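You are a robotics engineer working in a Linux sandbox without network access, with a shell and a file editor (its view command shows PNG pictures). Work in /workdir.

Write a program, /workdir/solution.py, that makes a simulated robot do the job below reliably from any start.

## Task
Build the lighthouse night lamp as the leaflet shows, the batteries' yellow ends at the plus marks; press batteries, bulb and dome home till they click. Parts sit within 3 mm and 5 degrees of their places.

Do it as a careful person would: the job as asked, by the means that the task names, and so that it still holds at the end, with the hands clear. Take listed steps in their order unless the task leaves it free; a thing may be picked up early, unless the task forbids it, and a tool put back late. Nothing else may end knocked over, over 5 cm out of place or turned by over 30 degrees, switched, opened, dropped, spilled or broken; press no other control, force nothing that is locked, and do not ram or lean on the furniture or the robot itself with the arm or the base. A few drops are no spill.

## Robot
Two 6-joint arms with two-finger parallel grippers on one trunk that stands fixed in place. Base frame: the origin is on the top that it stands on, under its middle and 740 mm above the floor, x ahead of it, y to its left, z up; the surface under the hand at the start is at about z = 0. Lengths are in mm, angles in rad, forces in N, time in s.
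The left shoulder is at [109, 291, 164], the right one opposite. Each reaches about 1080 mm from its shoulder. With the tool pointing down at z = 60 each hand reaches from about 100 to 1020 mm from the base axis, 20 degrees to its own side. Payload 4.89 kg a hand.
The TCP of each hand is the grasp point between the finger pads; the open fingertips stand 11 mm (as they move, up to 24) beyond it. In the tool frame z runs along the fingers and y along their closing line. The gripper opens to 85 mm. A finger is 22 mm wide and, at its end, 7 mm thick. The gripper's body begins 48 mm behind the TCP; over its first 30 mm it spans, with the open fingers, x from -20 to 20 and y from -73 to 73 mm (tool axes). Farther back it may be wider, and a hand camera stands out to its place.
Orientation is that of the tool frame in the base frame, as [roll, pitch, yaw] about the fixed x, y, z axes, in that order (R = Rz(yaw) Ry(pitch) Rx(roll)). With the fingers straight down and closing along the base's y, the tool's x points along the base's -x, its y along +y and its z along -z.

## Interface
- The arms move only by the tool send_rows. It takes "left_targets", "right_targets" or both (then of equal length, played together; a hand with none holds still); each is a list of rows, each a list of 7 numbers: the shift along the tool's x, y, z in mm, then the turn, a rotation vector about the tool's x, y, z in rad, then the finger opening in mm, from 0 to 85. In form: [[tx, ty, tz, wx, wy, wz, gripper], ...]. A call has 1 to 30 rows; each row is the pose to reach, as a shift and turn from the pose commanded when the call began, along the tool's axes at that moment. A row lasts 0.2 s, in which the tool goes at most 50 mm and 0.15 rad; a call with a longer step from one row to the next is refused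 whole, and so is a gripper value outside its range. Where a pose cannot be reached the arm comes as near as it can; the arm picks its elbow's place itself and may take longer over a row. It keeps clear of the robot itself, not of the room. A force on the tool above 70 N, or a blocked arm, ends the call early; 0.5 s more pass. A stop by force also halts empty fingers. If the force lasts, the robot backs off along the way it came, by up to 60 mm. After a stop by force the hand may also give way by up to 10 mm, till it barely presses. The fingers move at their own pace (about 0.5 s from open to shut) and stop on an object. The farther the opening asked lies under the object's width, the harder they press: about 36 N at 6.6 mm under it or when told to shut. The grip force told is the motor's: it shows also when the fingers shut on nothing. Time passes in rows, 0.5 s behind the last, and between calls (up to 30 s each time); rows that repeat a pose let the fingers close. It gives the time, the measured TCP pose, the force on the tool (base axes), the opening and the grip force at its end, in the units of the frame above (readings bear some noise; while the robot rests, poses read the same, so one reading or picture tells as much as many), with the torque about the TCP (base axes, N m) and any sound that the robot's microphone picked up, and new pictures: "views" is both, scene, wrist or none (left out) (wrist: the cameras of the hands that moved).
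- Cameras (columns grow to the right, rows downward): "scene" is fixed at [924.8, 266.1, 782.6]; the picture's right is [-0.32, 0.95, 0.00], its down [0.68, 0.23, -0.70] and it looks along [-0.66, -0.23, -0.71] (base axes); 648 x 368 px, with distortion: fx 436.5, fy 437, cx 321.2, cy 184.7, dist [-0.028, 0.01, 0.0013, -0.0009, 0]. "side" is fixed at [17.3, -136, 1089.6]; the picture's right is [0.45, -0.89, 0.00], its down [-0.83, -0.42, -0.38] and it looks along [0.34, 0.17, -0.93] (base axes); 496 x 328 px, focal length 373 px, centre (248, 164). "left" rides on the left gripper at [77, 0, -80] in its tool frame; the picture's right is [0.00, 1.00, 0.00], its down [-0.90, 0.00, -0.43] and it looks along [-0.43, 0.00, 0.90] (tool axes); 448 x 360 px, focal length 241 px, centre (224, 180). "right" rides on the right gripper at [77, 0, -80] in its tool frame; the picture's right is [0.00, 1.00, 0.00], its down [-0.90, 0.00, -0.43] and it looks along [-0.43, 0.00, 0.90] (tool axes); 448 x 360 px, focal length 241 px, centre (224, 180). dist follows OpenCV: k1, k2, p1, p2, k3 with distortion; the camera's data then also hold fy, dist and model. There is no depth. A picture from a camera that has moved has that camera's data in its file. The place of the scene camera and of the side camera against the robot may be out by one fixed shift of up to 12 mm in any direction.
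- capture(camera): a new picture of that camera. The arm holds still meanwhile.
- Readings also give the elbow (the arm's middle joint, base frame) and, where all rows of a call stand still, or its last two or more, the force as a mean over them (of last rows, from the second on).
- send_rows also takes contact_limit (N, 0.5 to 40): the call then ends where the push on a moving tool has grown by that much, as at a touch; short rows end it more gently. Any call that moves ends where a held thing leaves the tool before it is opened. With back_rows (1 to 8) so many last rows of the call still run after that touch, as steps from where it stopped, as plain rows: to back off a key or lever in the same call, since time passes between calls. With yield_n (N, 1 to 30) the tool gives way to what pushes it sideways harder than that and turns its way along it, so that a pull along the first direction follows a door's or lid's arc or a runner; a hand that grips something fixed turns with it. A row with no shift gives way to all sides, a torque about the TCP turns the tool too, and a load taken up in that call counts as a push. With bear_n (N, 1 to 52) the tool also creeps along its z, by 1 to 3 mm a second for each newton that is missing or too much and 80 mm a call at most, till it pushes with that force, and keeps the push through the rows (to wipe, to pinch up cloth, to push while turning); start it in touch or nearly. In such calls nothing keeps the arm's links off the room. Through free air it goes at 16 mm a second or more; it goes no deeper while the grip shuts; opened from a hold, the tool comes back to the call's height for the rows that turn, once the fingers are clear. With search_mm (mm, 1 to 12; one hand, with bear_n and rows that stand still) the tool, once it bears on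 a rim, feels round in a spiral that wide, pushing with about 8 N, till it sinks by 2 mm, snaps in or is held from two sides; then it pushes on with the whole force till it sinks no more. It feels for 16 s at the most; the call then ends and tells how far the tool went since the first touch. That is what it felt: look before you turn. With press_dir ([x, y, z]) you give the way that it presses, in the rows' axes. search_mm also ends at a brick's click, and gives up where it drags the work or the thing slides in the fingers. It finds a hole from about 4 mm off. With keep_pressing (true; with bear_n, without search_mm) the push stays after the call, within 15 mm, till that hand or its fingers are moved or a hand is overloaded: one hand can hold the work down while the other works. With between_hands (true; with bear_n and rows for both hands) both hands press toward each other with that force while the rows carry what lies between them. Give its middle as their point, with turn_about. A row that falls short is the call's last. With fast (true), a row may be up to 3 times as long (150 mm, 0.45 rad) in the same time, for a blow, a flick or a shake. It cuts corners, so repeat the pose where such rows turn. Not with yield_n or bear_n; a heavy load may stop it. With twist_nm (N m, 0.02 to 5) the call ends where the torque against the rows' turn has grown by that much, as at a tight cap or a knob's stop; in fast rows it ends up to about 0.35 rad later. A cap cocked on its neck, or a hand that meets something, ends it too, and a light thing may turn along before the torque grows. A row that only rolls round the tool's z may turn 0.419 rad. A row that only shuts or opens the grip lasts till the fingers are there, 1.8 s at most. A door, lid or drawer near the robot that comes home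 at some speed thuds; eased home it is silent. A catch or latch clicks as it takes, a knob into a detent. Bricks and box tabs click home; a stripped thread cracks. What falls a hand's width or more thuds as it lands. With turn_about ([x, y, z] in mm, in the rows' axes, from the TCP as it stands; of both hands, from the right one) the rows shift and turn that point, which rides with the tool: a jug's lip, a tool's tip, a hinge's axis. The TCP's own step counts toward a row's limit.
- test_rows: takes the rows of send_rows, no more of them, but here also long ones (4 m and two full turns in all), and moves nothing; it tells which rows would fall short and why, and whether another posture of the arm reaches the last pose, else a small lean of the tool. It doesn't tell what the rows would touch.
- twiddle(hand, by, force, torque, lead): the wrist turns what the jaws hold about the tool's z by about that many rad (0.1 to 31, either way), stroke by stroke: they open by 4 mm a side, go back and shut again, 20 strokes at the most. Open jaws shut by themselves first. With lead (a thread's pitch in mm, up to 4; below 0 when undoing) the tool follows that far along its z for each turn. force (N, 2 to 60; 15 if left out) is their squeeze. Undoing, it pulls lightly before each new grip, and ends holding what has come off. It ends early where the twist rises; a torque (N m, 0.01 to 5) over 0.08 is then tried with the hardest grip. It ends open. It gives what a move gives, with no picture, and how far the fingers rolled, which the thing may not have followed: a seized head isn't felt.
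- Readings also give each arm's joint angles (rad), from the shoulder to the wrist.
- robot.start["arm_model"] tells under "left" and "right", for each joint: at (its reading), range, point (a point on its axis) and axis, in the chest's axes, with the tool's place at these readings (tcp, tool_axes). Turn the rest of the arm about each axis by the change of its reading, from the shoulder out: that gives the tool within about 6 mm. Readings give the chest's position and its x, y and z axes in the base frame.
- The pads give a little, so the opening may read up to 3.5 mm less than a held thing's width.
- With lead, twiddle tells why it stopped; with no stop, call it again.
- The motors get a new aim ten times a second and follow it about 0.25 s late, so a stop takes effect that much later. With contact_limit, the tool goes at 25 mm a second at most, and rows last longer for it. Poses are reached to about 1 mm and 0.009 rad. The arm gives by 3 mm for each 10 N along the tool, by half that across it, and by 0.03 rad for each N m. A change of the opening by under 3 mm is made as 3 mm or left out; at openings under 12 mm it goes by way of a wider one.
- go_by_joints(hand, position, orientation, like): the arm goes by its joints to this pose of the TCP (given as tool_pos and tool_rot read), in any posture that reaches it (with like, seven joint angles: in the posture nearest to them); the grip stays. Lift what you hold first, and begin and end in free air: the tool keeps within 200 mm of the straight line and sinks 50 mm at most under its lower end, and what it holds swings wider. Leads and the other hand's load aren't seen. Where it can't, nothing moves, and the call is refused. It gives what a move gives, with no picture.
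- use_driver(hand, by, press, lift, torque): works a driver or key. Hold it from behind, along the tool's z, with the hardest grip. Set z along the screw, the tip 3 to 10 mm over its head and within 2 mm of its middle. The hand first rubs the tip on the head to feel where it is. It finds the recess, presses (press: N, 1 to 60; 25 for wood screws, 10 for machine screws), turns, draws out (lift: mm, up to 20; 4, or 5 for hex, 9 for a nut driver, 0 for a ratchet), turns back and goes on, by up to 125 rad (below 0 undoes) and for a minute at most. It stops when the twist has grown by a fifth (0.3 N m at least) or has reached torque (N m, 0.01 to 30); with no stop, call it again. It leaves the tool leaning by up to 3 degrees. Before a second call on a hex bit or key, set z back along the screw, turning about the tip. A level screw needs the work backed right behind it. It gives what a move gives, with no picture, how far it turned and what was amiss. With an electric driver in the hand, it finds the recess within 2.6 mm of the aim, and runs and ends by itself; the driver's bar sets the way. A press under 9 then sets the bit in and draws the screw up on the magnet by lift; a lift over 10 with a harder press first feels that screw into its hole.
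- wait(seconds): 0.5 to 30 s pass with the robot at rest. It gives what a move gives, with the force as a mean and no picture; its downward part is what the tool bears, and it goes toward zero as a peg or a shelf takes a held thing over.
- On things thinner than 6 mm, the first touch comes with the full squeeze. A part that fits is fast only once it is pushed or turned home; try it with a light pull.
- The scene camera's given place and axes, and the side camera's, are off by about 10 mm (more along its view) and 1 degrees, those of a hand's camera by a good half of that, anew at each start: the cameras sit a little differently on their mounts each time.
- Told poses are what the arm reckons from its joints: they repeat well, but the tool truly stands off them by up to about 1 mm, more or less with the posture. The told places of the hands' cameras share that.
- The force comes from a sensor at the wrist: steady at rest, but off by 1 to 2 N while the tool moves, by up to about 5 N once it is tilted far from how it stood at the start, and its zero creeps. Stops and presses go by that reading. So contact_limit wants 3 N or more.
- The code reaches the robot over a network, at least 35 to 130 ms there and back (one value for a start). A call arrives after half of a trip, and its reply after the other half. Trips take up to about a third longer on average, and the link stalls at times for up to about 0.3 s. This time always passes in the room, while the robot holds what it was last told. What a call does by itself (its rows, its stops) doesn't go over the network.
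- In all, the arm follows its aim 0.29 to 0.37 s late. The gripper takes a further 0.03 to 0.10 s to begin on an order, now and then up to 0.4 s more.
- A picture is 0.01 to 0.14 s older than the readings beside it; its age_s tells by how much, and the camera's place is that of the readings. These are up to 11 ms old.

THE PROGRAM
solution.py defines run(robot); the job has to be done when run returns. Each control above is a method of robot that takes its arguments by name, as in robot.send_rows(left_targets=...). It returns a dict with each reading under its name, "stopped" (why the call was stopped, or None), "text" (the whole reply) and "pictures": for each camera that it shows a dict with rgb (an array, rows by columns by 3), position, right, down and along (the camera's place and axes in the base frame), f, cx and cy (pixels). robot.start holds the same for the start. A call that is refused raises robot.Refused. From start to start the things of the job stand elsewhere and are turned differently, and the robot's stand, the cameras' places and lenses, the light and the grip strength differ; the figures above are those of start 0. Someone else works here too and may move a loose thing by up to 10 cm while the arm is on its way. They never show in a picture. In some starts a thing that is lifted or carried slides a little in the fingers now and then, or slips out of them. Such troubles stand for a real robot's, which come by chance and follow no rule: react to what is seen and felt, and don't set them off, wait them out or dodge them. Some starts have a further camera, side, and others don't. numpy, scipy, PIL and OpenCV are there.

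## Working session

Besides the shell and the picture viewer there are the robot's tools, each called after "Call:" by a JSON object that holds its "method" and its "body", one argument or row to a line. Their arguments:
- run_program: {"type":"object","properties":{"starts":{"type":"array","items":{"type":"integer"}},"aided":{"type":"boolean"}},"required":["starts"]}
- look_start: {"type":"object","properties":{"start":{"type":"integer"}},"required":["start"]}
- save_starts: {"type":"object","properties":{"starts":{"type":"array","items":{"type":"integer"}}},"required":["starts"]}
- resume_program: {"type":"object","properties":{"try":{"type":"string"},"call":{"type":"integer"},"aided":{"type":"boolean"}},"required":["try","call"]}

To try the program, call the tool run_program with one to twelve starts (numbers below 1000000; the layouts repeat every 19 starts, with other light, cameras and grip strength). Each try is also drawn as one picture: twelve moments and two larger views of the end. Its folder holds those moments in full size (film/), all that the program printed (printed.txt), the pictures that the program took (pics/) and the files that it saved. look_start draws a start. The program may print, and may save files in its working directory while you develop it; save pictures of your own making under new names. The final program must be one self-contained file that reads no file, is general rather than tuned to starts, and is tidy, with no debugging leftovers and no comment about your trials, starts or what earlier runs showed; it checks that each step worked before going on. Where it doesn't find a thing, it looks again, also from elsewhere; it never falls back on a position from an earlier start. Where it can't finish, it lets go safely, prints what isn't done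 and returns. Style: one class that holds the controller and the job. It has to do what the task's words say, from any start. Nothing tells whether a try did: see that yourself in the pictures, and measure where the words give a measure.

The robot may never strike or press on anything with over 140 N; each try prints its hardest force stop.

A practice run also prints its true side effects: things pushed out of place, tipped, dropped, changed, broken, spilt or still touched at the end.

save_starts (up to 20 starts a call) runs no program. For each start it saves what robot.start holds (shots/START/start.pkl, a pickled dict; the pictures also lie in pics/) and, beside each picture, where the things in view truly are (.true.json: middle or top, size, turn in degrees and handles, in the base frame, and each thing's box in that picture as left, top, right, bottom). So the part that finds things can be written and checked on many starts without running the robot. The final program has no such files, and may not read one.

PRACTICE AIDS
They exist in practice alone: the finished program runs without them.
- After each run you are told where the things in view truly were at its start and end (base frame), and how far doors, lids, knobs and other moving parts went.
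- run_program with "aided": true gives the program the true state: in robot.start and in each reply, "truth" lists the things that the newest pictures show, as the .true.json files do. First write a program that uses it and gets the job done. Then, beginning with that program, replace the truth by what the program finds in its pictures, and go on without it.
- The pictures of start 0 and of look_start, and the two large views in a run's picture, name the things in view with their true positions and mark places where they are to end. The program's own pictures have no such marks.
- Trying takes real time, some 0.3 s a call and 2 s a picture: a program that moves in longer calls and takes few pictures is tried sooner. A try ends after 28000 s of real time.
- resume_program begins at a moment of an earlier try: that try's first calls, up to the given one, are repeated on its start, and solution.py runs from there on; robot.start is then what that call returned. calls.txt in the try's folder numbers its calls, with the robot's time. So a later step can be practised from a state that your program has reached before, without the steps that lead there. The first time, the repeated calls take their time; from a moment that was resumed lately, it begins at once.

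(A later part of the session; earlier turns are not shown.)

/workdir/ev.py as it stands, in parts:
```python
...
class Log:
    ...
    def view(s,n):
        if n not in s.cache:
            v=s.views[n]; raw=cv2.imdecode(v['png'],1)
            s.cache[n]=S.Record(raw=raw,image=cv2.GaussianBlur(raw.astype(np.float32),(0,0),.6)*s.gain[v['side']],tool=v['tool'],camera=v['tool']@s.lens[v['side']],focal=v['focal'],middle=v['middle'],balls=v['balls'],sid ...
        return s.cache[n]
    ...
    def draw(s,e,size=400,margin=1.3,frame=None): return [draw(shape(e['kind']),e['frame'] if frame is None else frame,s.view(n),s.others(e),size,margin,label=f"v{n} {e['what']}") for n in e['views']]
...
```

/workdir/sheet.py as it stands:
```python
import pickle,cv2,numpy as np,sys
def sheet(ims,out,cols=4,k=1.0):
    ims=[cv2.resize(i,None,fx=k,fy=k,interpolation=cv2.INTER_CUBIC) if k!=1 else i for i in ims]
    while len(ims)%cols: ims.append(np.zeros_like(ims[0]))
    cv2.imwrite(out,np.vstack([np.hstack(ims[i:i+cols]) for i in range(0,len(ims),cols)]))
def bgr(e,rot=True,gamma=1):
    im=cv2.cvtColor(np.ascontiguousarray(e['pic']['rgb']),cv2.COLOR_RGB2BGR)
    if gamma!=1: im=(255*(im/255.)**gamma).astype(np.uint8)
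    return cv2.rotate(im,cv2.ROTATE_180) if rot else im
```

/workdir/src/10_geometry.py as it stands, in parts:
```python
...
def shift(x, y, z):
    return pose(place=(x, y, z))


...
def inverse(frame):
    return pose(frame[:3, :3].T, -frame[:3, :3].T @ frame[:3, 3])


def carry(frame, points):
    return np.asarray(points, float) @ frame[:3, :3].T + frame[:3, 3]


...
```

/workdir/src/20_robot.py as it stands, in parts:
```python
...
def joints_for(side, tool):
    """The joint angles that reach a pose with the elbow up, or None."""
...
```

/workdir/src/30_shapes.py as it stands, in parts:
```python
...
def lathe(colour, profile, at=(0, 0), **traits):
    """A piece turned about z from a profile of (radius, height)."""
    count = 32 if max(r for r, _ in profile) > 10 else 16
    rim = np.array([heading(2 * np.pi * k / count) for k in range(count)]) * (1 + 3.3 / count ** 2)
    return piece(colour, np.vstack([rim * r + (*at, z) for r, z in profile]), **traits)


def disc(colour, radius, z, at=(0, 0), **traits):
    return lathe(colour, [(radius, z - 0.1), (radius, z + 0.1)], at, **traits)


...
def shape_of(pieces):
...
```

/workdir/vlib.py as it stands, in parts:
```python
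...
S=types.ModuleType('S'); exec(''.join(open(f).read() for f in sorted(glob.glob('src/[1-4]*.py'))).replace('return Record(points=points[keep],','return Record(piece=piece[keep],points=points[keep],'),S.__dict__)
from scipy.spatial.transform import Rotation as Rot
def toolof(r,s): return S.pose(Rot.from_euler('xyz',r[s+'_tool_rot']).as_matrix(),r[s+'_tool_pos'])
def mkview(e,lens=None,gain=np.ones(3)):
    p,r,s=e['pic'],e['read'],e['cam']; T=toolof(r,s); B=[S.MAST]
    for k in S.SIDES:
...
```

```bash
cd /workdir && cat dev.py mk.py ev.py tp.py mock.py; ls; ls runs
```

```text
    NM = {'battery': 'lamp battery', 'house': 'keeper house', 'roof': 'house roof', 'tree': 'poplar tree', 'gallery': 'lantern gallery', 'bulb': 'lantern bulb', 'tube': 'lantern tube', 'dome': 'lantern dome'}

    def dev_init(self):
        self.views, self.events, self.truth, self.calls = [], [], [], 0
        np.set_printoptions(suppress=True, linewidth=200)
        self.logf = open('dev.txt', 'w')
    def say(self, *words):
        print(f"{self.reading['clock']:.0f}s v{len(self.views) - 1}", *words, file=self.logf, flush=True)
    def sound(self):
        import re
        return re.findall(r'(?i)[^\n]*(?:sound|click|thud|crack|hear)[^\n]*', self.reading['text'])
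    def dev_call(self, side, options):
        self.calls += 1
        if self.reading['stopped'] and not options.get('contact_limit', 9) < 5 or self.sound():
            self.say('  STOP/SOUND', side, options, (self.reading['stopped'] or '')[:150], self.sound())
    def dev_view(self, view, shot):
        view.number = len(self.views); self.truth = self.reading.get('truth', self.truth)
        self.views.append(dict(png=cv2.imencode('.png', shot['rgb'])[1], side=view.side, tool=view.tool, focal=view.focal, middle=view.middle, balls=view.balls.astype(np.float32), truth=self.truth, clock=self.reading['clock'], width=self.width(view.side)))
    def dev_truth(self, kind, frame):
        name, mid = self.NM.get(kind.name, kind.name.replace(' ring', ' tower ring')), carry(frame, [0, 0, max(top_of(s) for s in kind.solids) / 2])
        ts = [t for t in self.truth if t['name'] == name]
        if not ts: return ''
        t = min(ts, key=lambda t: np.linalg.norm(mid - t['centre']))
        return f"T{t['centre']} err{(mid - t['centre']).round(1)} tilt {t['tilt']} yaw {t['yaw']}"
    def dev_event(self, what, kind, frame, views, others, **more):
        self.events.append(dict(what=what, kind=kind, frame=frame, views=[v.number for v in views], others=[(getattr(o, 'kind', None) and o.kind.name or ('base' if o.shape is BASE_SHAPE else 'leaflet'), o.frame) for o in others], **more))
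    def dev_part(self, what, part, found, views=()):
        if not what and found.score > LIKELY: return
        f = found.frame
        self.dev_event(what, part.kind.name, f, views, self.known(part), start=part.frame)
        self.say(what or 'neighbour', part.kind.name, f"sc {found.score:.2f} sh {found.shown:.1f} rest {getattr(found, 'rest', '-')}", carry(f, part.kind.centre).round(1), 'd', (carry(f, part.kind.centre) - carry(part.frame, part.kind.centre)).round(1), f"tilt {np.degrees(np.arccos(np.clip(f[2, 2], -1, 1))):.1f} yaw {np.degrees(yaw_of(f)):.1f}", self.dev_truth(part.kind, f))
    def dev_hold(self, found, view):
        kind, new = self.held.part.kind, inverse(view.tool) @ found.frame
        self.dev_event('hold', kind.name, found.frame, [view], [], start=view.tool @ self.held.local)
        self.say('  hold', f"sc {found.score:.2f} sh {found.shown:.2f} w {self.width(view.side)}", (carry(new, kind.centre) - carry(self.held.local, kind.centre)).round(2), np.degrees(turn_between(inverse(self.held.local), inverse(new))).round(1), self.dev_truth(kind, found.frame))
    def dev_aim(self, below, found, nominal, views, others):
        self.dev_event('aim', getattr(below.kind, 'name', 'base'), found.frame, views, others, start=nominal)
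        self.say('  aim', f"sc {found.score:.2f} sh {found.shown:.2f}", (found.frame - nominal)[:3, 3].round(2), round(np.degrees(wrap(yaw_of(found.frame) - yaw_of(nominal))), 2))
    def dev_plan(self, part, plan, direct):
        if plan is None: return self.say('plan', part.kind.name, None)
        pick, put = part.frame @ plan.grip.local, plan.goal @ plan.grip.local
        self.say('plan', part.kind.name, 'direct' if direct else f'stage {plan.goal[:3, 3].round()}', plan.side, f"cost {plan.cost:.2f} w {plan.grip.width} lean {np.degrees(np.arccos(min(1, -pick[2, 2]))):.0f}/{np.degrees(np.arccos(min(1, -put[2, 2]))):.0f}", plan.grip.local[:3, 3].round(1))
    def dev_end(self):
        import pickle, time
        pickle.dump(dict(views=self.views, events=self.events, lens=self.lens, gain=self.gain, base=self.base, leaflet=self.leaflet), open('log.pkl', 'wb'))
        print('clock', round(self.reading['clock']), 'cpu', round(time.process_time()), 'calls', self.calls, 'views', len(self.views))
import sys,glob,re
s=''.join(open(f).read() for f in sorted(glob.glob('src/*.py')))
if 'final' in sys.argv:
    s=''.join(l for l in s.splitlines(True) if '#DEV' not in l)
else:
    s=s.replace('#DEVCODE\n',open('dev.py').read())
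    for f in sys.argv[1:]: s+=open(f).read()
open('solution.py','w').write(s)
compile(s,'solution.py','exec')
from vlib import *
KN={k.name:k for k in S.KIT}
def shape(n): return S.BASE_SHAPE if n=='base' else S.LEAFLET_SHAPE if n=='leaflet' else KN[n].shape
class Log:
    def __init__(s,d):
        s.d=d; s.__dict__.update(pickle.load(open(f'runs/{d}/log.pkl','rb'))); s.cache={}
    def view(s,n):
        if n not in s.cache:
            v=s.views[n]; raw=cv2.imdecode(v['png'],1)
            s.cache[n]=S.Record(raw=raw,image=cv2.GaussianBlur(raw.astype(np.float32),(0,0),.6)*s.gain[v['side']],tool=v['tool'],camera=v['tool']@s.lens[v['side']],focal=v['focal'],middle=v['middle'],balls=v['balls'],side=v['side'],fields={},carried=[],truth=v['truth'],number=n)
        return s.cache[n]
    def others(s,e): return [S.Record(shape=shape(n),frame=f) for n,f in e['others']]
    def draw(s,e,size=400,margin=1.3,frame=None): return [draw(shape(e['kind']),e['frame'] if frame is None else frame,s.view(n),s.others(e),size,margin,label=f"v{n} {e['what']}") for n in e['views']]
if __name__=='__main__':
    import sys
    ims=[]
    for a in sys.argv[1:]:
        d,*ns=a.split(':'); L=Log(d)
        for n in ns:
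            if n[0]=='r': ims.append(cv2.resize(L.view(int(n[1:])).raw[::-1,::-1],(400,400)))
            else: ims+=[i for e in L.events if e['views'] and e['views'][-1]==int(n.rstrip('ah')) and (n[-1] not in 'ah' or e['what'][0]==n[-1]) for i in L.draw(e)]
    sheet(ims,'v/a.png',min(4,len(ims)))
"""offline planner check from true layouts"""
import sys,time,pickle,numpy as np,types
from vlib import truth
from mock import Mock
M=types.ModuleType('M'); exec(open('solution.py').read(),M.__dict__)
def setup(s):
    st=pickle.load(open(f'shots/{s}/start.pkl','rb')); b=M.LampBuilder(Mock(M,st)); T=truth(s)
    y0=([t['centre'][1] for t in T if 'island' in t['name']]+[-80])[0]; b.base=M.shift(335,y0,9)@M.turn(-M.Z*np.pi/2)
    lf=[t for t in T if 'leaflet' in t['name']][0]['centre']; b.leaflet=M.shift(lf[0]-94.5,lf[1],0)@M.turn(M.Y*26.5*M.DEG)
    r=dict(b.reading)
    for side in M.SIDES: r[side+'_joint angles']=np.insert(M.PARKED,2,0)
    b.reading=r; rng=np.random.default_rng(s)
    for k in M.KIT:
        n=b.NM.get(k.name,k.name.replace(' ring',' tower ring'))
        for p,t in zip([p for p in b.parts if p.kind is k],[t for t in T if t['name']==n]):
            c=np.array(t['centre']); Y=M.turn(M.Z*t['yaw']*M.DEG); mid=M.shift(0,0,-max(M.top_of(s) for s in k.solids)/2); p.rest=0
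            if k.name=='battery': p.frame=M.shift(*c)@Y@M.turn(M.Y*np.pi/2)@mid; p.rest=1 if c[2] in(7,16) else None
            elif t['tilt']>60: p.frame=M.shift(*c)@M.turn(M.Z*rng.uniform(0,6.28))@M.turn(M.Y*np.pi/2)@mid; p.rest=1
            elif t['tilt']:
                l=M.carry(M.inverse(b.base),c); kk=np.argmax(np.abs(l[:2])-(390,140)); p.rest=None
                p.frame=M.shift(*c)@M.turn(np.cross(M.Z,b.base[:3,kk]*np.sign(l[kk]))*t['tilt']*M.DEG)@Y@mid
            else: p.frame=M.shift(*c)@Y@mid
    return b
def one(s):
    b=setup(s); out=[]
    for k in M.KIT:
        for place,p in zip(k.places,[p for p in b.parts if p.kind is k]):
            if p.frame is None: continue
            txt=''
            for _ in range(4):
                t0=time.time(); d=b.plan(p,[(0,g) for g in M.alike(k,b.base@place)]) if p.rest is not None else None
                pl=d or b.plan_regrip(p,place)
                if not pl: txt+=f' NONE {time.time()-t0:.0f}s'; break
                pick,put=p.frame@pl.grip.local,pl.goal@pl.grip.local
                if pl.cost>1.6 or not d or time.time()-t0>4 or txt: txt+=f" {'' if d else 'S'}{pl.side[0]}{pl.cost:.1f}/{np.degrees(np.arccos(min(1,-pick[2,2]))):.0f}/{np.degrees(np.arccos(min(1,-put[2,2]))):.0f}/{time.time()-t0:.0f}s"
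                p.frame=pl.goal; p.rest=0
                if d: break
            p.frame=b.base@place; p.place=place
            if txt: out.append(k.name[:9]+txt)
    return f'{s}: '+' | '.join(out)
if __name__=='__main__':
    from multiprocessing import Pool
    for o in Pool(2).imap(one,[int(a) for a in sys.argv[1:]] or range(19)): print(o,flush=True)
import numpy as np,pickle
from scipy.spatial.transform import Rotation
class Refused(Exception): pass
class Mock:
    Refused=Refused
    def __init__(self,S,reading):
        self.S=S; self.start=dict(reading); self.r=dict(reading); self.calls=0; self.rows=0
    def send_rows(self,left_targets=None,right_targets=None,**k):
        S=self.S; r=dict(self.r); self.calls+=1
        for side,rows in (('left',left_targets),('right',right_targets)):
            if rows is None: continue
            T=S.pose(Rotation.from_euler('xyz',r[side+'_tool_rot']).as_matrix(),r[side+'_tool_pos'])
            last=np.zeros(6)
            for row in rows:
                d=np.array(row[:6])-last; last=np.array(row[:6])
                assert np.linalg.norm(d[:3])<=50 and (Rotation.from_rotvec(last[3:]-d[3:]).inv()*Rotation.from_rotvec(last[3:])).magnitude()<=.15,(d,)
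            assert len(rows)<=30
            self.rows+=len(rows); r['clock']+=.2*len(rows)+.5
            N=T@S.shift(*row[:3])@S.turn(row[3:6]); q=S.joints_for(side,N)
            if q is None: print('mock: no IK',np.round(N[:3,3])); continue
            r[side+'_tool_pos']=N[:3,3].tolist(); r[side+'_tool_rot']=Rotation.from_matrix(N[:3,:3]).as_euler('xyz').tolist()
            r[side+'_joint angles']=np.insert(q,2,0).tolist(); r[side+'_gripper_width']=row[6]
        r['stopped']=None; self.r=r; return r
Pbase.pkl
Pparts.pkl
cal.pkl
cal0.py
cal_s0.pkl
dev.py
dev.txt
ev.py
explore.py
fitbase.py
fitparts.py
gaps.py
kin0.py
lib0.py
mk.py
mk0.py
mock.py
pics
rect.py
runs
sheet.py
shots
solution.py
src
start0
t
tb.py
tmp.py
tmp2.py
tp.py
ts.py
v
vlib.py
002_start5
003_start0
004_start0
005_start0
006_start1
007_start1
008_start1
009_start11
009_start2
010_start1
010_start10
010_start12
010_start16
010_start18
010_start3
010_start4
010_start5
010_start6
010_start7
011_start0
011_start14
012_start13
012_start2
```

```bash
cd /workdir && cat vlib.py; ls v | head -50; ls runs/012_start13; cat runs/012_start13/dev.txt | cut -c1-220 | tail -60
```

```text
import pickle,glob,json,numpy as np,cv2
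from sheet import sheet
import types
S=types.ModuleType('S'); exec(''.join(open(f).read() for f in sorted(glob.glob('src/[1-4]*.py'))).replace('return Record(points=points[keep],','return Record(piece=piece[keep],points=points[keep],'),S.__dict__)
from scipy.spatial.transform import Rotation as Rot
def toolof(r,s): return S.pose(Rot.from_euler('xyz',r[s+'_tool_rot']).as_matrix(),r[s+'_tool_pos'])
def mkview(e,lens=None,gain=np.ones(3)):
    p,r,s=e['pic'],e['read'],e['cam']; T=toolof(r,s); B=[S.MAST]
    for k in S.SIDES:
        q=np.delete(r[k+'_joint angles'],2); B.append(np.column_stack([S.arm_at(k,q)[1][0],S.ARM_RADII])[:(len(S.ARM_RADII) if k!=s else 35)])
        c=S.SHOULDER*S.MIRROR[k]; B.append(S.beads((c[0],c[1],10),(c[0],c[1],170),7,70))
    h=S.hand_balls(r[s+'_gripper_width']); h=h[h[:,0]<30]; h=h[h[:,2]>-110]
    B.append(np.column_stack([S.carry(T,h[:,:3]),h[:,3]+1.2]))
    return S.Record(image=cv2.GaussianBlur(p['rgb'].astype(np.float32),(0,0),.6)*np.float32(gain),raw=p['rgb'],tool=T,camera=T@(S.LENS if lens is None else lens),focal=p['f'],middle=np.array([p['cx']-.5,p['cy']-.5]),balls=np.vstack(B),side=s,name=e['name'],fields={},carried=[])
def draw(shape,frame,v,others=(),size=400,margin=1.35,gamma=.8,label=None):
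    c=S.carry(S.inverse(v.camera)@frame,shape.middle); m=S.project(v,c[None])[0]; r=min(shape.radius*v.focal/c[2]*margin,230); k=size/2/r
    A=np.array([[-k,0,size/2+k*m[0]],[0,-k,size/2+k*m[1]]])
    im=cv2.warpAffine(np.ascontiguousarray((255*(v.raw[...,::-1]/255.)**gamma).astype(np.uint8)),A,(size,size),flags=cv2.INTER_CUBIC)
    e=S.outline(shape,frame,v,others)
    if e:
        S.match(e,2)
        for p,o,me in zip(e.places,e.offsets,e.merits):
            q=A@np.r_[p,1]; cv2.circle(im,(int(q[0]*16),int(q[1]*16)),20,(0,255,0) if me*np.exp(-.5*(o/.9)**2)>.5 else (255,0,255),-1,cv2.LINE_AA,4)
        cv2.putText(im,f'{S.support(e):.2f} {e.share:.2f} {label or ""}',(3,14),0,.5,(0,0,0),2); cv2.putText(im,f'{S.support(e):.2f} {e.share:.2f} {label or ""}',(3,14),0,.5,(255,255,255))
    return im
def truth(s):
    seen={}
    for f in sorted(glob.glob(f'shots/{s%19}/pics/*.true.json')):
        for t in json.load(open(f))['things']: seen[(t['name'],tuple(t['centre']))]=t
    return list(seen.values())
from scipy.optimize import least_squares
def refit(make,P,inst,reach=2.5,fixed=(),sig=3):
    """inst: list of (frame,views,others); one update of the shape parameters"""
    sh=make(P); E=[]
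    for F,V,O in inst:
        for v in V:
            e=S.outline(sh,F,v,O)
            if e: S.match(e,reach); E.append((S.inverse(v.camera)@F,e))
    keys=[k for k in P if k not in fixed]; x0=np.array([P[k] for k in keys],float)
    def res(x):
        s=make({**P,**dict(zip(keys,x))}); out=[]
        for L,e in E:
            p=S.project(e.view,S.carry(L,s.points)); sg=np.where(sh.hollow[e.piece],-1,1)[:,None]; n=e.normals*sg
            h=np.maximum.reduceat(n@p.T,[a for a,b in s.spans],axis=1)[np.arange(len(n)),e.piece]
            out.append(h-(n*e.goals).sum(1))
        return np.concatenate(out)
    w0=np.concatenate([e.merits*e.weights for _,e in E]); r=res(x0)
    J=np.column_stack([(res(x0+.1*d)-res(x0-.1*d))/.2 for d in np.eye(len(x0))]); dx=np.zeros(len(x0))
    for _ in range(8):
        w=w0/(1+((r+J@dx)/(.3*reach))**2)**2; H=J.T@(J*w[:,None])+np.eye(len(x0))*sig; dx=-np.linalg.solve(H,J.T@(w*r))
    return {**P,**dict(zip(keys,x0+dx))}
def show(P): print(' '.join(f'{k}={v:.2f}' for k,v in P.items()))
RUNS=sorted(glob.glob('runs/009_*')+glob.glob('runs/010_*'))
a.png
b.png
leaf0.png
leaf1.png
leaf2.png
leaf3.png
leaf4.png
m1.png
m2.png
s0_scene.png
s0_side.png
s5_scene.png
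s5_side.png
calls.txt
dev.txt
film
film.png
log.pkl
pics
printed.txt
solution.py
590s v76   felt 0.05 [0.2, -0.3, 1.0] [0.01, 0.0, 0.03] stopped in row 14 (left hand): []
594s v77 built narrowest ring sc 0.81 sh 1.0 rest - [348.8  84.9 137.3] d [-0.1 -0.2  0.6] tilt 0.4 yaw -89.8 T[349.0, 85.0, 137.0] err[-0.2 -0.1  0.2] tilt 0 yaw -90.0
604s v79 refit gallery sc 0.70 sh 2.0 rest 0 [ 304.2 -305.4   18. ] d [0.4 0.4 0.7] tilt 0.0 yaw 3.4 T[305.0, -305.0, 20.0] err[-0.8 -0.4 -0.5] tilt 0 yaw -90.0
604s v79 plan gallery direct left cost 0.23 w 55.5 lean 0/0 [ 0.   0.  24.1]
608s v80 last gallery sc 0.75 sh 1.0 rest - [ 303.8 -305.7   18. ] d [-0.4 -0.3 -0. ] tilt 0.0 yaw 3.7 T[305.0, -305.0, 20.0] err[-1.2 -0.7 -0.5] tilt 0 yaw -90.0
613s v80   gripped 55.7 55.5 [-0.1  0.1  0.4] [-0.1, -0.2, 0.6] 39.2
618s v81   hold sc 0.73 sh 0.96 w 55.7 [-0.36 -0.09  0.26] [ 0.1 -0.9 -0. ] T[349.0, 85.0, 206.0] err[-0.1 -0.5 -1. ] tilt 1 yaw -64.0
618s v81   aim sc 0.76 sh 0.55 [-0.3   0.61 -0.27] -0.1
621s v82   hold sc 0.73 sh 0.97 w 55.7 [-0.16  0.02  0.17] [ 0.2 -0.  -0. ] T[349.0, 85.0, 174.0] err[-0.4 -0.3 -0.8] tilt 1 yaw -64.0
621s v82   aim sc 0.78 sh 0.85 [-0.36  0.59 -0.23] -0.1
626s v82   felt -0.5 [0.2, 0.2, 1.2] [-0.05, 0.0, 0.03] stopped in row 14 (left hand): []
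630s v83 built gallery sc 0.78 sh 1.0 rest - [348.7  84.8 157.2] d [ 0.1  0.1 -0.6] tilt 0.2 yaw -89.7 T[349.0, 85.0, 160.0] err[-0.3 -0.1 -1.3] tilt 0 yaw -64.0
657s v85 refit bulb sc 0.83 sh 2.0 rest 1 [215.8 386.   16.2] d [2.5 0.7 0.8] tilt 90.0 yaw -79.4 T[216.0, 387.0, 16.0] err[-0.4 -0.   0.2] tilt 90 yaw 10.0
657s v85 plan bulb stage [315. 374.  16.] right cost 3.97 w 14 lean 15/15 [21.1  0.  17.4]
667s v86 last bulb sc 0.81 sh 1.0 rest - [215.5 385.8  16.2] d [-0.3 -0.2  0. ] tilt 90.0 yaw 100.4 T[216.0, 387.0, 16.0] err[-0.7 -0.2  0.2] tilt 90 yaw 10.0
671s v86   gripped 13.9 14 [-0.5  0.4  0. ] [1.6, -0.2, 0.4] 34.1
675s v87   hold sc 0.72 sh 0.59 w 13.9 [0.34 0.24 0.16] [ 0.  -0.2 -0. ] T[315.0, 361.0, 61.0] err[-0.3 -0.7 -0.4] tilt 90 yaw -1.0
681s v87   felt -0.33 [1.5, -0.5, 1.1] [0.09, 0.19, 0.06] stopped in row 13 (right hand) []
693s v89 refit bulb sc 0.83 sh 2.0 rest 1 [314.  360.9  16.2] d [-0.6  0.4  0.3] tilt 90.0 yaw -90.0 T[314.0, 362.0, 16.0] err[ 0.  -0.1  0.2] tilt 90 yaw 0.0
693s v89 plan bulb stage [315. 374.  16.] right cost 1.61 w 14 lean 0/0 [20.  0. 14.]
703s v90 last bulb sc 0.88 sh 1.0 rest - [314.  360.7  16.2] d [-0.1 -0.2  0. ] tilt 90.0 yaw 90.0 T[314.0, 362.0, 16.0] err[-0.  -0.3  0.2] tilt 90 yaw 0.0
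708s v90   gripped 13.7 14 [-0.1 -1.   0.9] [1.2, -0.1, 0.7] 34.2
710s v91   hold sc 0.77 sh 0.57 w 13.7 [-0.05  0.14  0.08] [ 0.  -0.1  0. ] T[314.0, 363.0, 61.0] err[-0.5 -1.1 -0.3] tilt 90 yaw 2.0
715s v91   felt 0.02 [0.8, 0.1, 1.3] [0.0, 0.12, 0.0] stopped in row 12 (right hand) []
726s v93 refit bulb sc 0.90 sh 2.0 rest 1 [315.3 360.6  16.2] d [-0.3  0.5 -0. ] tilt 90.0 yaw -89.7 T[316.0, 362.0, 16.0] err[-0.7 -0.4  0.2] tilt 90 yaw 0.0
726s v93 plan bulb stage [315. 374.  16.] right cost 1.65 w 14 lean 0/0 [20.  0. 14.]
738s v94 last bulb sc 0.92 sh 1.0 rest - [315.2 360.   16.2] d [-0.1 -0.6  0. ] tilt 90.0 yaw 90.0 T[316.0, 362.0, 16.0] err[-0.8 -1.   0.2] tilt 90 yaw 0.0
742s v94   gripped 13.7 14 [ 0.4 -0.6  0.2] [1.4, -0.2, 1.1] 35.5
746s v95   hold sc 0.81 sh 0.56 w 13.7 [0.17 0.2  0.11] [-0.  0.  0.] T[315.0, 362.0, 61.0] err[-0.4 -0.8  0.1] tilt 90 yaw -1.0
751s v95   felt -0.02 [1.5, 0.3, 0.9] [-0.03, 0.19, -0.01] stopped in row 11 (right hand) []
762s v97 refit bulb sc 0.88 sh 2.0 rest 1 [314.5 360.5  16.2] d [-0.2  0.6  0. ] tilt 90.0 yaw -89.6 T[315.0, 362.0, 16.0] err[-0.5 -0.5  0.2] tilt 90 yaw 0.0
762s v97 plan bulb stage [315. 374.  16.] right cost 1.65 w 14 lean 0/0 [20.  0. 14.]
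774s v98 last bulb sc 0.90 sh 1.0 rest - [314.7 360.1  16.2] d [ 0.2 -0.3  0. ] tilt 90.0 yaw 90.4 T[315.0, 362.0, 16.0] err[-0.3 -0.9  0.2] tilt 90 yaw 0.0
778s v98   gripped 13.7 14 [ 0.1  0.2 -0.3] [0.7, 0.1, 1.0] 35.3
782s v99   hold sc 0.79 sh 0.57 w 13.7 [0.29 0.28 0.17] [-0. -0. -0.] T[315.0, 361.0, 60.0] err[-0.3 -0.3  0.4] tilt 90 yaw -1.0
787s v99   felt -0.37 [0.4, 0.2, 0.8] [-0.01, 0.08, 0.0] stopped in row 12 (right hand) []
798s v101 refit bulb sc 0.85 sh 2.0 rest 1 [314.  360.5  16.2] d [0.  0.3 0.4] tilt 90.0 yaw -90.5 T[314.0, 362.0, 16.0] err[ 0.  -0.5  0.2] tilt 90 yaw 0.0
798s v101 plan bulb stage [315. 374.  16.] right cost 1.65 w 14 lean 0/0 [20.  0. 14.]
810s v102 last bulb sc 0.90 sh 1.0 rest - [314.2 360.   16.2] d [ 0.1 -0.5  0. ] tilt 90.0 yaw 89.4 T[314.0, 362.0, 16.0] err[ 0.2 -1.   0.2] tilt 90 yaw 0.0
815s v102   gripped 13.7 14 [-0.1 -0.6  0.3] [0.7, -0.1, 0.6] 35.6
818s v103   hold sc 0.81 sh 0.59 w 13.7 [-0.29  0.16 -0.  ] [0. 0. 0.] T[315.0, 361.0, 61.0] err[-0.2  0.1 -0. ] tilt 90 yaw 0.0
824s v103   felt -0.8 [0.6, 0.4, 1.1] [-0.06, 0.11, -0.01] stopped in row 13 (right hand) []
835s v105 refit bulb sc 0.81 sh 2.0 rest 1 [314.1 360.3  16.2] d [-0.2 -0.1  0.8] tilt 90.0 yaw -90.7 T[315.0, 361.0, 16.0] err[-0.9  0.3  0.2] tilt 90 yaw 0.0
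835s v105 plan bulb stage [315. 374.  16.] right cost 1.65 w 14 lean 0/0 [20.  0. 14.]
846s v106 last bulb sc 0.89 sh 1.0 rest - [314.2 359.9  16.2] d [ 0.1 -0.3  0. ] tilt 90.0 yaw 89.5 T[315.0, 361.0, 16.0] err[-0.8 -0.1  0.2] tilt 90 yaw 0.0
851s v106   gripped 13.7 14 [ 0.1 -0.3  0.7] [0.7, 0.5, 0.5] 35.5
854s v107   hold sc 0.79 sh 0.59 w 13.7 [0.32 0.3  0.17] [-0. -0.  0.] T[314.0, 362.0, 61.0] err[-0.1 -0.4  0.5] tilt 90 yaw -2.0
859s v107   felt -0.07 [0.5, 0.3, 1.6] [-0.03, 0.08, -0.01] stopped in row 11 (right hand) []
870s v109 refit bulb sc 0.88 sh 2.0 rest 1 [314.9 360.9  16.2] d [0.  0.6 0.1] tilt 90.0 yaw -90.1 T[315.0, 362.0, 16.0] err[-0.1 -0.1  0.2] tilt 90 yaw 0.0
870s v109 plan bulb stage [315. 374.  16.] right cost 1.65 w 14 lean 0/0 [20.  0. 14.]
882s v110 last bulb sc 0.89 sh 1.0 rest - [314.9 360.5  16.2] d [ 0.  -0.4  0. ] tilt 90.0 yaw 89.8 T[315.0, 362.0, 16.0] err[-0.1 -0.5  0.2] tilt 90 yaw 0.0
887s v110   gripped 13.7 14 [ 0.5 -0.4  0.1] [0.4, 0.2, 0.7] 35.5
890s v111   hold sc 0.79 sh 0.59 w 13.7 [0.32 0.31 0.19] [-0. -0.  0.] T[315.0, 362.0, 60.0] err[-0.8 -0.7  0.2] tilt 90 yaw 0.0
895s v111   felt -0.09 [0.5, 0.0, 1.2] [0.01, 0.08, 0.01] stopped in row 12 (right hand) []
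906s v113 refit bulb sc 0.86 sh 2.0 rest 1 [314.6 360.1  16.2] d [-0.2  0.3  0.1] tilt 90.0 yaw -89.7 T[315.0, 361.0, 16.0] err[-0.4  0.1  0.2] tilt 90 yaw 0.0
906s v113 plan bulb stage [315. 374.  16.] right cost 1.65 w 14 lean 0/0 [20.  0. 14.]
918s v114 last bulb sc 0.91 sh 1.0 rest - [314.8 359.7  16.2] d [ 0.2 -0.3  0. ] tilt 90.0 yaw 90.3 T[315.0, 361.0, 16.0] err[-0.2 -0.3  0.2] tilt 90 yaw 0.0
922s v114   gripped 13.7 14 [-0.2  0.4 -0.7] [0.4, 0.5, 0.5] 35.0
926s v115   hold sc 0.77 sh 0.57 w 13.7 [0.22 0.18 0.14] [-0. -0.  0.] T[314.0, 362.0, 61.0] err[ 0.3 -0.9 -0. ] tilt 90 yaw -1.0
931s v115   felt -0.24 [0.9, 0.8, 1.5] [-0.1, 0.12, -0.01] stopped in row 12 (right hand) []
```

View /workdir/start0/pics/000_scene.png

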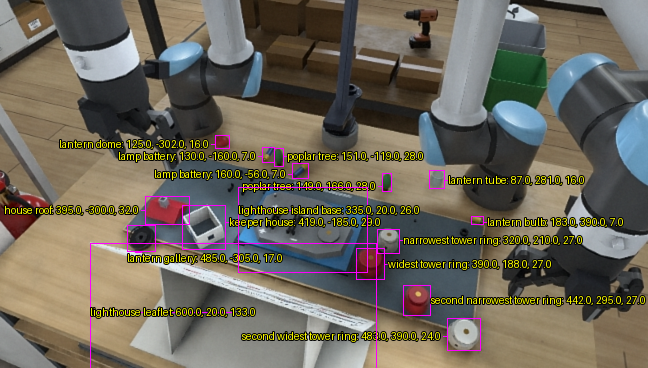

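```bash
cd /workdir && cat > tmp.py <<'E'
from ev import *
ims=[]
hs=S.shape_of([S.lathe("black",[(9,0),(9,8)]),S.disc("black",9,8),S.disc("black",4.4,8.1)])
for d in ('012_start13','012_start2'):
    L=Log(d); F=L.base@S.shift(*S.HOLDER_AT,0); c=[]
    for n in range(len(L.views)):
        v=L.views[n]; cam=v['tool']@L.lens[v['side']]; p=S.carry(S.inverse(cam),F[:3,3]); px=p[:2]/p[2]*v['focal']+v['middle']
        if p[2]>40 and 20<px[0]<428 and 20<px[1]<340: c.append((p[2],n))
    c.sort(); print(d,[(round(a),n) for a,n in c[:12]])
    for _,n in c[:12:2]: ims.append(draw(hs,F,L.view(n),[],300,2.2,gamma=.6,label=f'v{n}'))
sheet(ims,'v/a.png',4)
E
python3 tmp.py; grep -h -i -B1 -A1 snap runs/012_start13/dev.txt | cut -c1-250 | head -12; head -5 runs/012_start13/calls.txt | cut -c1-300
```

```text
012_start13 [(109, 88), (118, 85), (143, 61), (149, 84), (149, 100), (149, 104), (150, 112), (150, 108), (150, 96), (150, 92), (158, 60), (167, 89)]
012_start2 [(95, 94), (124, 62), (153, 63), (158, 93), (198, 61), (236, 45), (242, 44), (243, 77), (302, 4), (311, 54), (346, 13), (361, 5)]
130s v18   felt 7.43 [0.3, 0.7, -0.1] [0.0, 0.08, 0.01] stopped in row 5 (right hand): []
132s v18   STOP/SOUND right {'bear_n': 12, 'press_dir': [-0.001999998666666933, 0.001592649731182057, 0.9999967317307427]}  ['heard: snap']
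132s v18   pressed 12 3.03 [-2.6, -1.8, 11.0] 13.9 ['heard: snap']
134s v18   pressed 22 2.93 [-7.1, -2.1, 21.6] 13.9 []
--
219s v28   felt 8.01 [1.0, 3.3, 1.1] [0.21, -0.03, 0.02] stopped in row 4 (left hand):  []
221s v28   STOP/SOUND left {'bear_n': 12, 'press_dir': [-0.009999833334166664, -0.007592201013427856, 0.9999211778020607]}  ['heard: snap']
221s v28   pressed 12 3.71 [0.2, 11.1, 6.2] 13.9 ['heard: snap']
223s v28   pressed 22 2.61 [-2.2, 13.6, 20.1] 13.9 []
1 1.3 s send_rows
2 2.2 s send_rows
3 6.3 s send_rows
4 10.5 s send_rows
5 11.4 s send_rows
```

View /workdir/v/a.png

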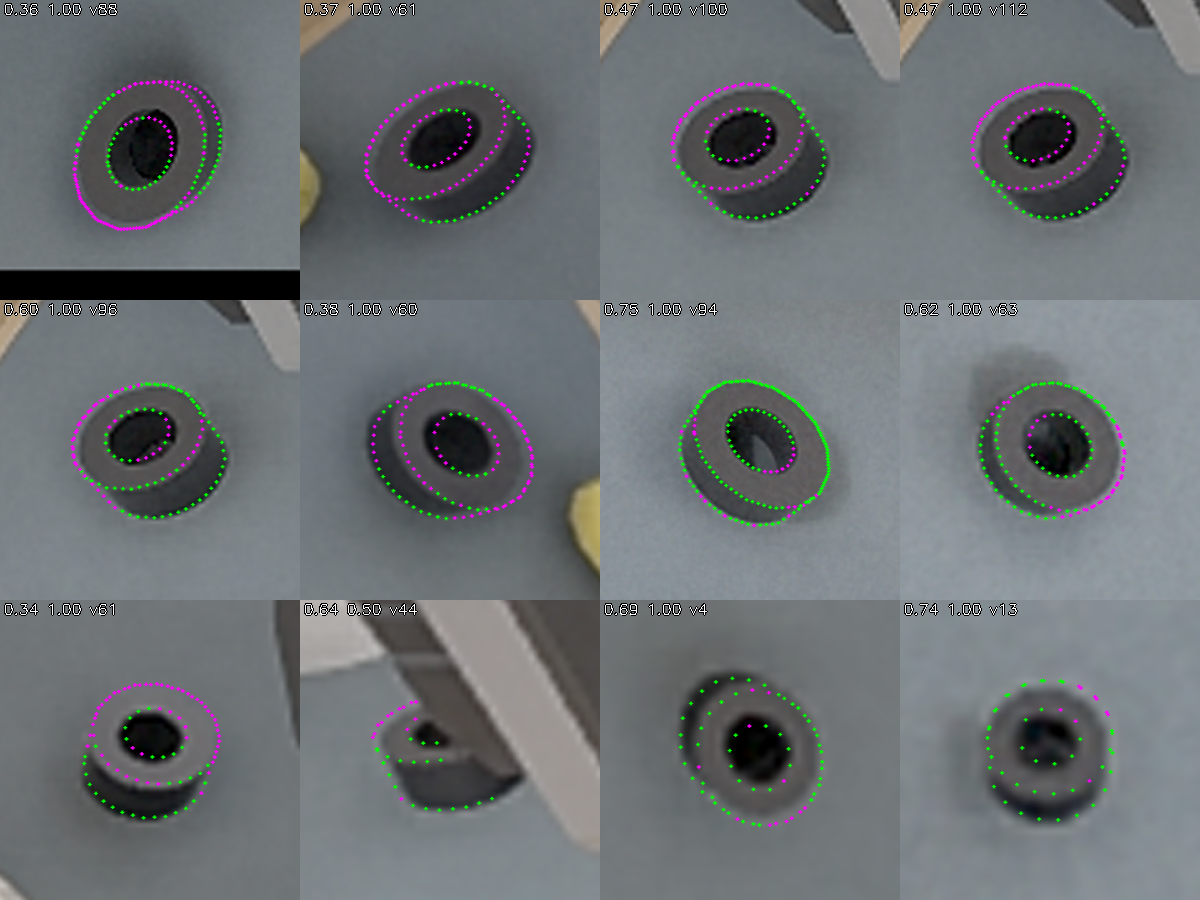

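```bash
cd /workdir && grep -h -E "tree|felt" runs/012_start13/dev.txt | sed -n '/tree/,$p' | cut -c1-170 | head -36; python3 - <<'E'
from ev import *
ims=[]
for d in ('012_start13','012_start2'):
    L=Log(d)
    for e in L.events:
        if e['kind']=='tree' and e['what'] in('refit','last','built'): ims+=L.draw(e,300,1.1)
print(len(ims)); sheet(ims[:16],'v/a.png',4)
E
```

```text
80s v13 found tree sc 0.88 sh 3.0 rest - [105.4 123.7  26.8] d [0. 0. 0.] tilt 0.9 yaw -2.4 T[105.0, 124.0, 28.0] err[ 0.4 -0.3 -0.8] tilt 0 yaw 78.0
80s v13 found tree sc 0.83 sh 3.0 rest - [196.8  25.   36.2] d [0. 0. 0.] tilt 0.3 yaw 5.4 T[197.0, 25.0, 37.0] err[-0.2 -0.  -0.4] tilt 0 yaw -14.0
130s v18   felt 7.43 [0.3, 0.7, -0.1] [0.0, 0.08, 0.01] stopped in row 5 (right hand): []
187s v23   felt 0.13 [0.4, -0.5, 0.9] [0.05, 0.02, 0.0] stopped in row 12 (left hand): []
219s v28   felt 8.01 [1.0, 3.3, 1.1] [0.21, -0.03, 0.02] stopped in row 4 (left hand):  []
271s v34   felt 8.14 [-1.2, -0.9, 0.6] [0.0, 0.01, 0.08] stopped in row 4 (left hand):  []
277s v34   felt 6.54 [-1.1, -0.6, 0.4] [0.03, -0.04, 0.02] stopped in row 4 (left hand):  []
282s v34   felt 3.74 [-0.1, -0.5, 0.6] [-0.02, -0.08, 0.02] stopped in row 9 (left hand):  []
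288s v34   felt 3.44 [0.3, -0.7, 0.5] [-0.01, -0.09, 0.04] stopped in row 9 (left hand):  []
326s v40   felt -0.15 [-0.4, -0.2, 0.9] [0.08, -0.09, 0.03] stopped in row 14 (left hand): []
339s v43 refit tree sc 0.74 sh 2.0 rest 0 [196.5  24.8  36.6] d [-0.  -0.1 -0. ] tilt 0.0 yaw 6.3 T[197.0, 25.0, 37.0] err[-0.5 -0.2 -0. ] tilt 0 yaw -14.0
339s v43 plan tree direct left cost 0.10 w 23.5 lean 0/0 [ 0.   0.  41.7]
346s v44 last tree sc 0.68 sh 1.0 rest - [196.8  25.5  36.6] d [ 0.3  0.6 -0. ] tilt 0.0 yaw 6.1 T[197.0, 25.0, 37.0] err[-0.2  0.5 -0. ] tilt 0 yaw -14.0
363s v46   felt 8.27 [0.1, 0.6, 0.3] [0.01, 0.0, 0.02] stopped in row 7 (left hand):  []
367s v46   felt 7.57 [0.0, 0.1, 0.6] [0.07, 0.0, 0.03] stopped in row 8 (left hand):  []
372s v46   felt 6.97 [0.0, 0.4, -0.4] [-0.01, -0.04, 0.01] stopped in row 8 (left hand):  []
378s v46   felt 7.77 [0.2, 0.3, 0.9] [0.02, -0.05, 0.03] stopped in row 7 (left hand):  []
384s v46   felt 8.27 [0.2, 0.4, 0.3] [0.03, -0.03, 0.03] stopped in row 7 (left hand):  []
390s v46   felt 8.57 [0.1, 0.4, 0.4] [0.01, -0.01, 0.02] stopped in row 7 (left hand):  []
396s v46   felt 8.57 [-0.6, 0.4, 0.4] [-0.02, -0.03, 0.01] stopped in row 6 (left hand):  []
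402s v46   felt 0.47 [0.0, -0.3, 1.0] [0.0, -0.03, 0.03] stopped in row 17 (left hand): []
406s v47 built tree sc 0.69 sh 1.0 rest - [281.6  43.1  56.4] d [-0.5  1.6  0. ] tilt 0.8 yaw -90.1 T[283.0, 43.0, 57.0] err[-1.4  0.1 -0.2] tilt 0 yaw -4.0
415s v49 refit tree sc 0.73 sh 2.0 rest 0 [105.2 123.9  27.6] d [-0.2  0.2  0.8] tilt 0.0 yaw -1.0 T[105.0, 124.0, 28.0] err[ 0.2 -0.1 -0. ] tilt 0 yaw 78.0
415s v49 plan tree direct left cost 0.13 w 23.5 lean 0/0 [ 0.   0.  41.7]
423s v50 last tree sc 0.80 sh 1.0 rest - [104.1 124.6  27.6] d [-1.1  0.7 -0. ] tilt 0.0 yaw -1.1 T[105.0, 124.0, 28.0] err[-0.9  0.6 -0. ] tilt 0 yaw 78.0
441s v52   felt 0.22 [-0.2, -0.2, 0.8] [0.05, -0.08, 0.03] stopped in row 16 (left hand): []
445s v53 built tree sc 0.78 sh 1.0 rest - [281.9 -71.   56.7] d [-0.4 -0.2  0.1] tilt 0.8 yaw -90.1 T[284.0, -71.0, 57.0] err[-2.1  0.   0.1] tilt 0 yaw 79.0
477s v58   felt -0.33 [-0.6, -0.1, 0.5] [0.01, -0.05, 0.03] stopped in row 14 (left hand): []
516s v64   felt 0.09 [-0.4, -0.6, 0.1] [0.0, -0.04, 0.01] stopped in row 15 (left hand): []
554s v70   felt -0.37 [-0.3, 0.4, 3.1] [-0.03, 0.05, 0.01]  []
590s v76   felt 0.05 [0.2, -0.3, 1.0] [0.01, 0.0, 0.03] stopped in row 14 (left hand): []
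626s v82   felt -0.5 [0.2, 0.2, 1.2] [-0.05, 0.0, 0.03] stopped in row 14 (left hand): []
681s v87   felt -0.33 [1.5, -0.5, 1.1] [0.09, 0.19, 0.06] stopped in row 13 (right hand) []
715s v91   felt 0.02 [0.8, 0.1, 1.3] [0.0, 0.12, 0.0] stopped in row 12 (right hand) []
751s v95   felt -0.02 [1.5, 0.3, 0.9] [-0.03, 0.19, -0.01] stopped in row 11 (right hand) []
787s v99   felt -0.37 [0.4, 0.2, 0.8] [-0.01, 0.08, 0.0] stopped in row 12 (right hand) []
16
```

View /workdir/v/a.png

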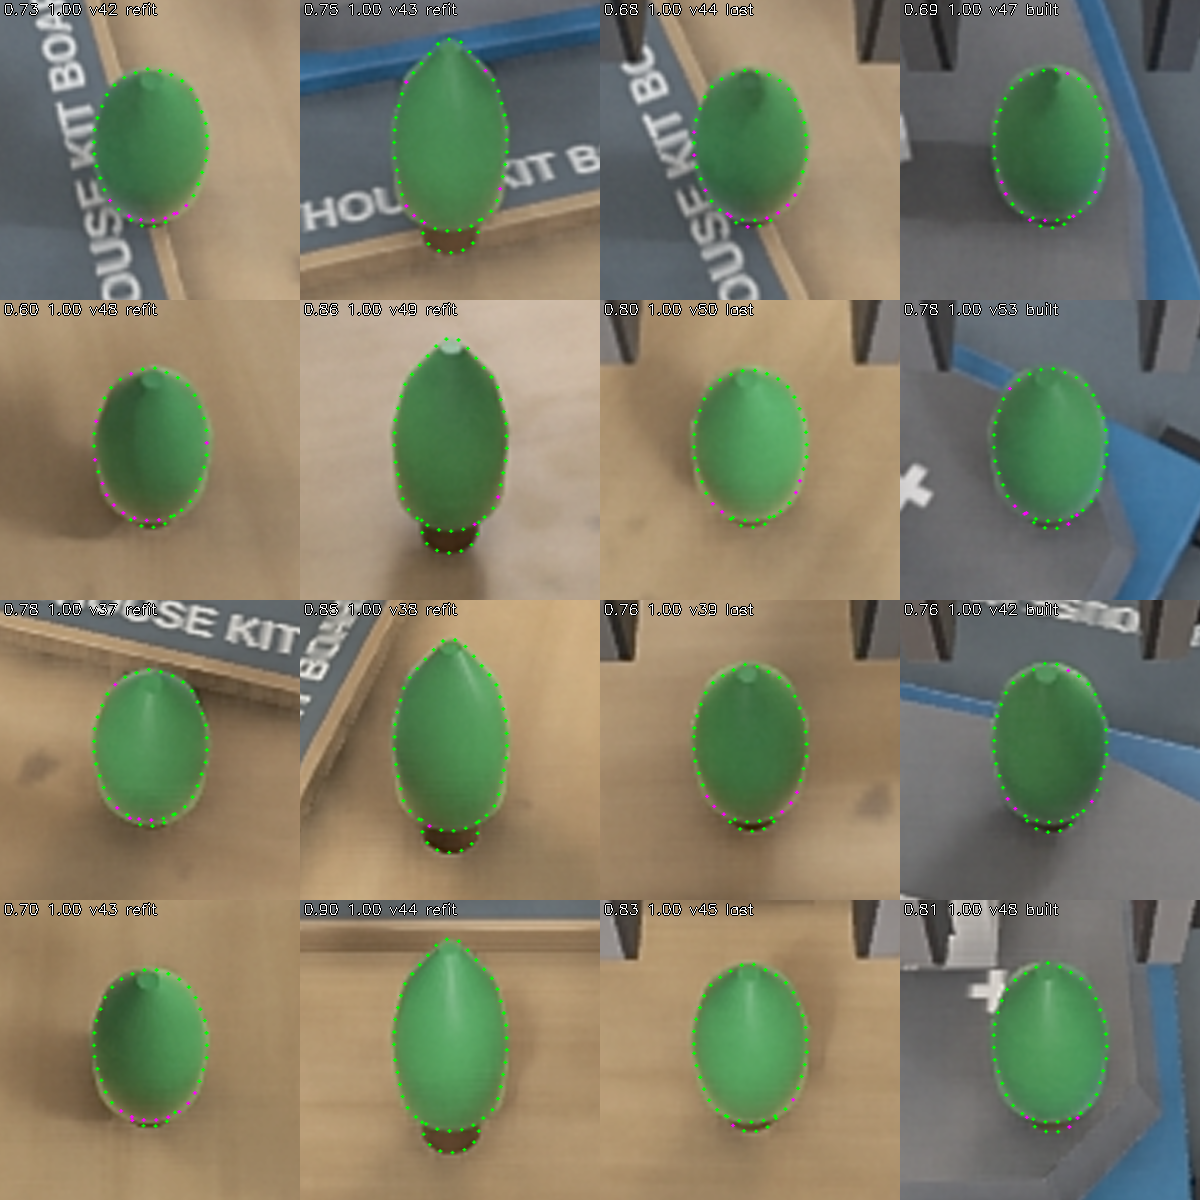

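```bash
cd /workdir && grep -n -B4 -A3 SHORT runs/012_start2/dev.txt | cut -c1-260 | head -30; grep -c SHORT runs/012_start13/dev.txt; python3 - <<'E'
from ev import *
L=Log('012_start2')
for n in (19,20,21): v=L.views[n]; print(n,v['side'],v['tool'][:3,3].round(),v['tool'][:3,2].round(2),S.joints_for(v['side'],v['tool']).round(2))
E
cat runs/012_start2/printed.txt; ls -la --time-style=full-iso runs/012_start2 | head -12
```

```text
30-135s v18   eased [ 366.6 -120.6   53.6] [0.6, -2.4, 10.7]
31-136s v18   eased [ 366.6 -120.6   53.6] [1.6, -3.7, 6.0]
32-137s v18   eased [ 366.6 -120.6   53.6] [2.0, -4.4, 3.8]
33-141s v19 built battery sc 0.71 sh 1.0 rest - [ 366.1 -118.6   37.4] d [-0.1  1.9  0.7] tilt 90.4 yaw -88.9 T[367.0, -120.0, 40.0] err[-0.9  1.4 -2.6] tilt 0 yaw -90.0
34:147s v20 SHORT left left hand would fall short: row 9, 10, 11, 12, 13, 14, 15, 16, 17, 18, 19, 20, 21, 22, 23, 24, 25, 26, 27, 28 (row 9: the arm would meet the robot's body; short
35:147s v20 SHORT left left hand would fall short: row 7, 8, 9, 10, 11, 12, 13, 14, 15, 16, 17, 18, 19, 20, 21, 22, 23, 24, 25, 26, 27, 28 (row 7: the arm would meet the robot's body;
36:147s v20 SHORT left left hand would fall short: row 7, 8, 9, 10, 11, 12, 13, 14, 15, 16, 17, 18, 19, 20, 21, 22, 23, 24, 25, 26, 27, 28 (row 7: the arm would meet the robot's body;
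37:147s v20 SHORT left left hand would fall short: row 10, 11, 12, 13, 14, 15, 16, 17, 18, 19, 20, 21, 22, 23, 24, 25, 26, 27, 28 (row 10: the arm would meet the robot's body; short b
38:147s v20 SHORT left left hand would fall short: row 9, 10, 11, 12, 13, 14, 15, 16, 17, 18, 19, 20, 21, 22, 23, 24, 25, 26, 27, 28 (row 9: the arm would meet the robot's body; short
39-147s v20 refit battery sc 0.90 sh 1.0 rest 1 [ 141.2 -294.5    7.2] d [-0.5 -0.7  0. ] tilt 90.0 yaw -88.4 T[142.0, -294.0, 7.0] err[-0.8 -0.5  0.2] tilt 31 yaw -88.0
40-147s v20 plan battery direct left cost 3.90 w 14 lean 30/30 [20.8  0.  21.1]
41-155s v21 last battery sc 0.88 sh 1.0 rest - [ 141.3 -295.     7.2] d [ 0.1 -0.5  0. ] tilt 90.0 yaw 91.4 T[142.0, -294.0, 7.0] err[-0.7 -1.   0.2] tilt 31 yaw -88.0
0
19 left [ 366. -119.  107.] [ 0. -0. -1.] [0.84 0.41 1.71 2.12 1.57 2.4 ]
20 left [ 160. -292.   62.] [ 0.  0. -1.] [1.24 0.67 1.41 2.08 1.57 1.26]
21 left [ 140. -263.   76.] [ 0.02 -0.5  -0.87] [1.2  0.51 1.92 2.93 1.41 2.83]
clock 696 cpu 41 calls 427 views 95
Traceback (most recent call last):
  File "solution.py", line 1587, in run
    builder.build()
    ~~~~~~~~~~~~~^^
  File "solution.py", line 1533, in build
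    self.mount(kind, place)
    ~~~~~~~~~~^^^^^^^^^^^^^
  File "solution.py", line 1527, in mount
    raise RuntimeError(f"the {kind.name} cannot be put in its place")
RuntimeError: the bulb cannot be put in its place
total 22540
drwxr-xr-x  4 agent agent     4096 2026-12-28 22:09:05.286659274 +0000 .
drwxr-xr-x 25 agent agent     4096 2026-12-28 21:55:37.586629753 +0000 ..
-rw-r--r--  1 agent agent     9810 1970-01-01 00:00:00.000000000 +0000 calls.txt
-rw-r--r--  1 agent agent    19980 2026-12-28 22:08:53.090658828 +0000 dev.txt
drwxr-xr-x  2 agent agent     4096 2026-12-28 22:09:05.122659268 +0000 film
-rw-r--r--  1 agent agent  1533668 1970-01-01 00:00:00.000000000 +0000 film.png
-rw-r--r--  1 agent agent 21389309 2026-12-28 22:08:53.098658828 +0000 log.pkl
drwxr-xr-x  2 agent agent    12288 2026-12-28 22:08:40.073702705 +0000 pics
-rw-r--r--  1 agent agent      628 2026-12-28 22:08:53.102658828 +0000 printed.txt
-rw-r--r--  1 agent agent    87839 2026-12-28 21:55:37.473407071 +0000 solution.py
```

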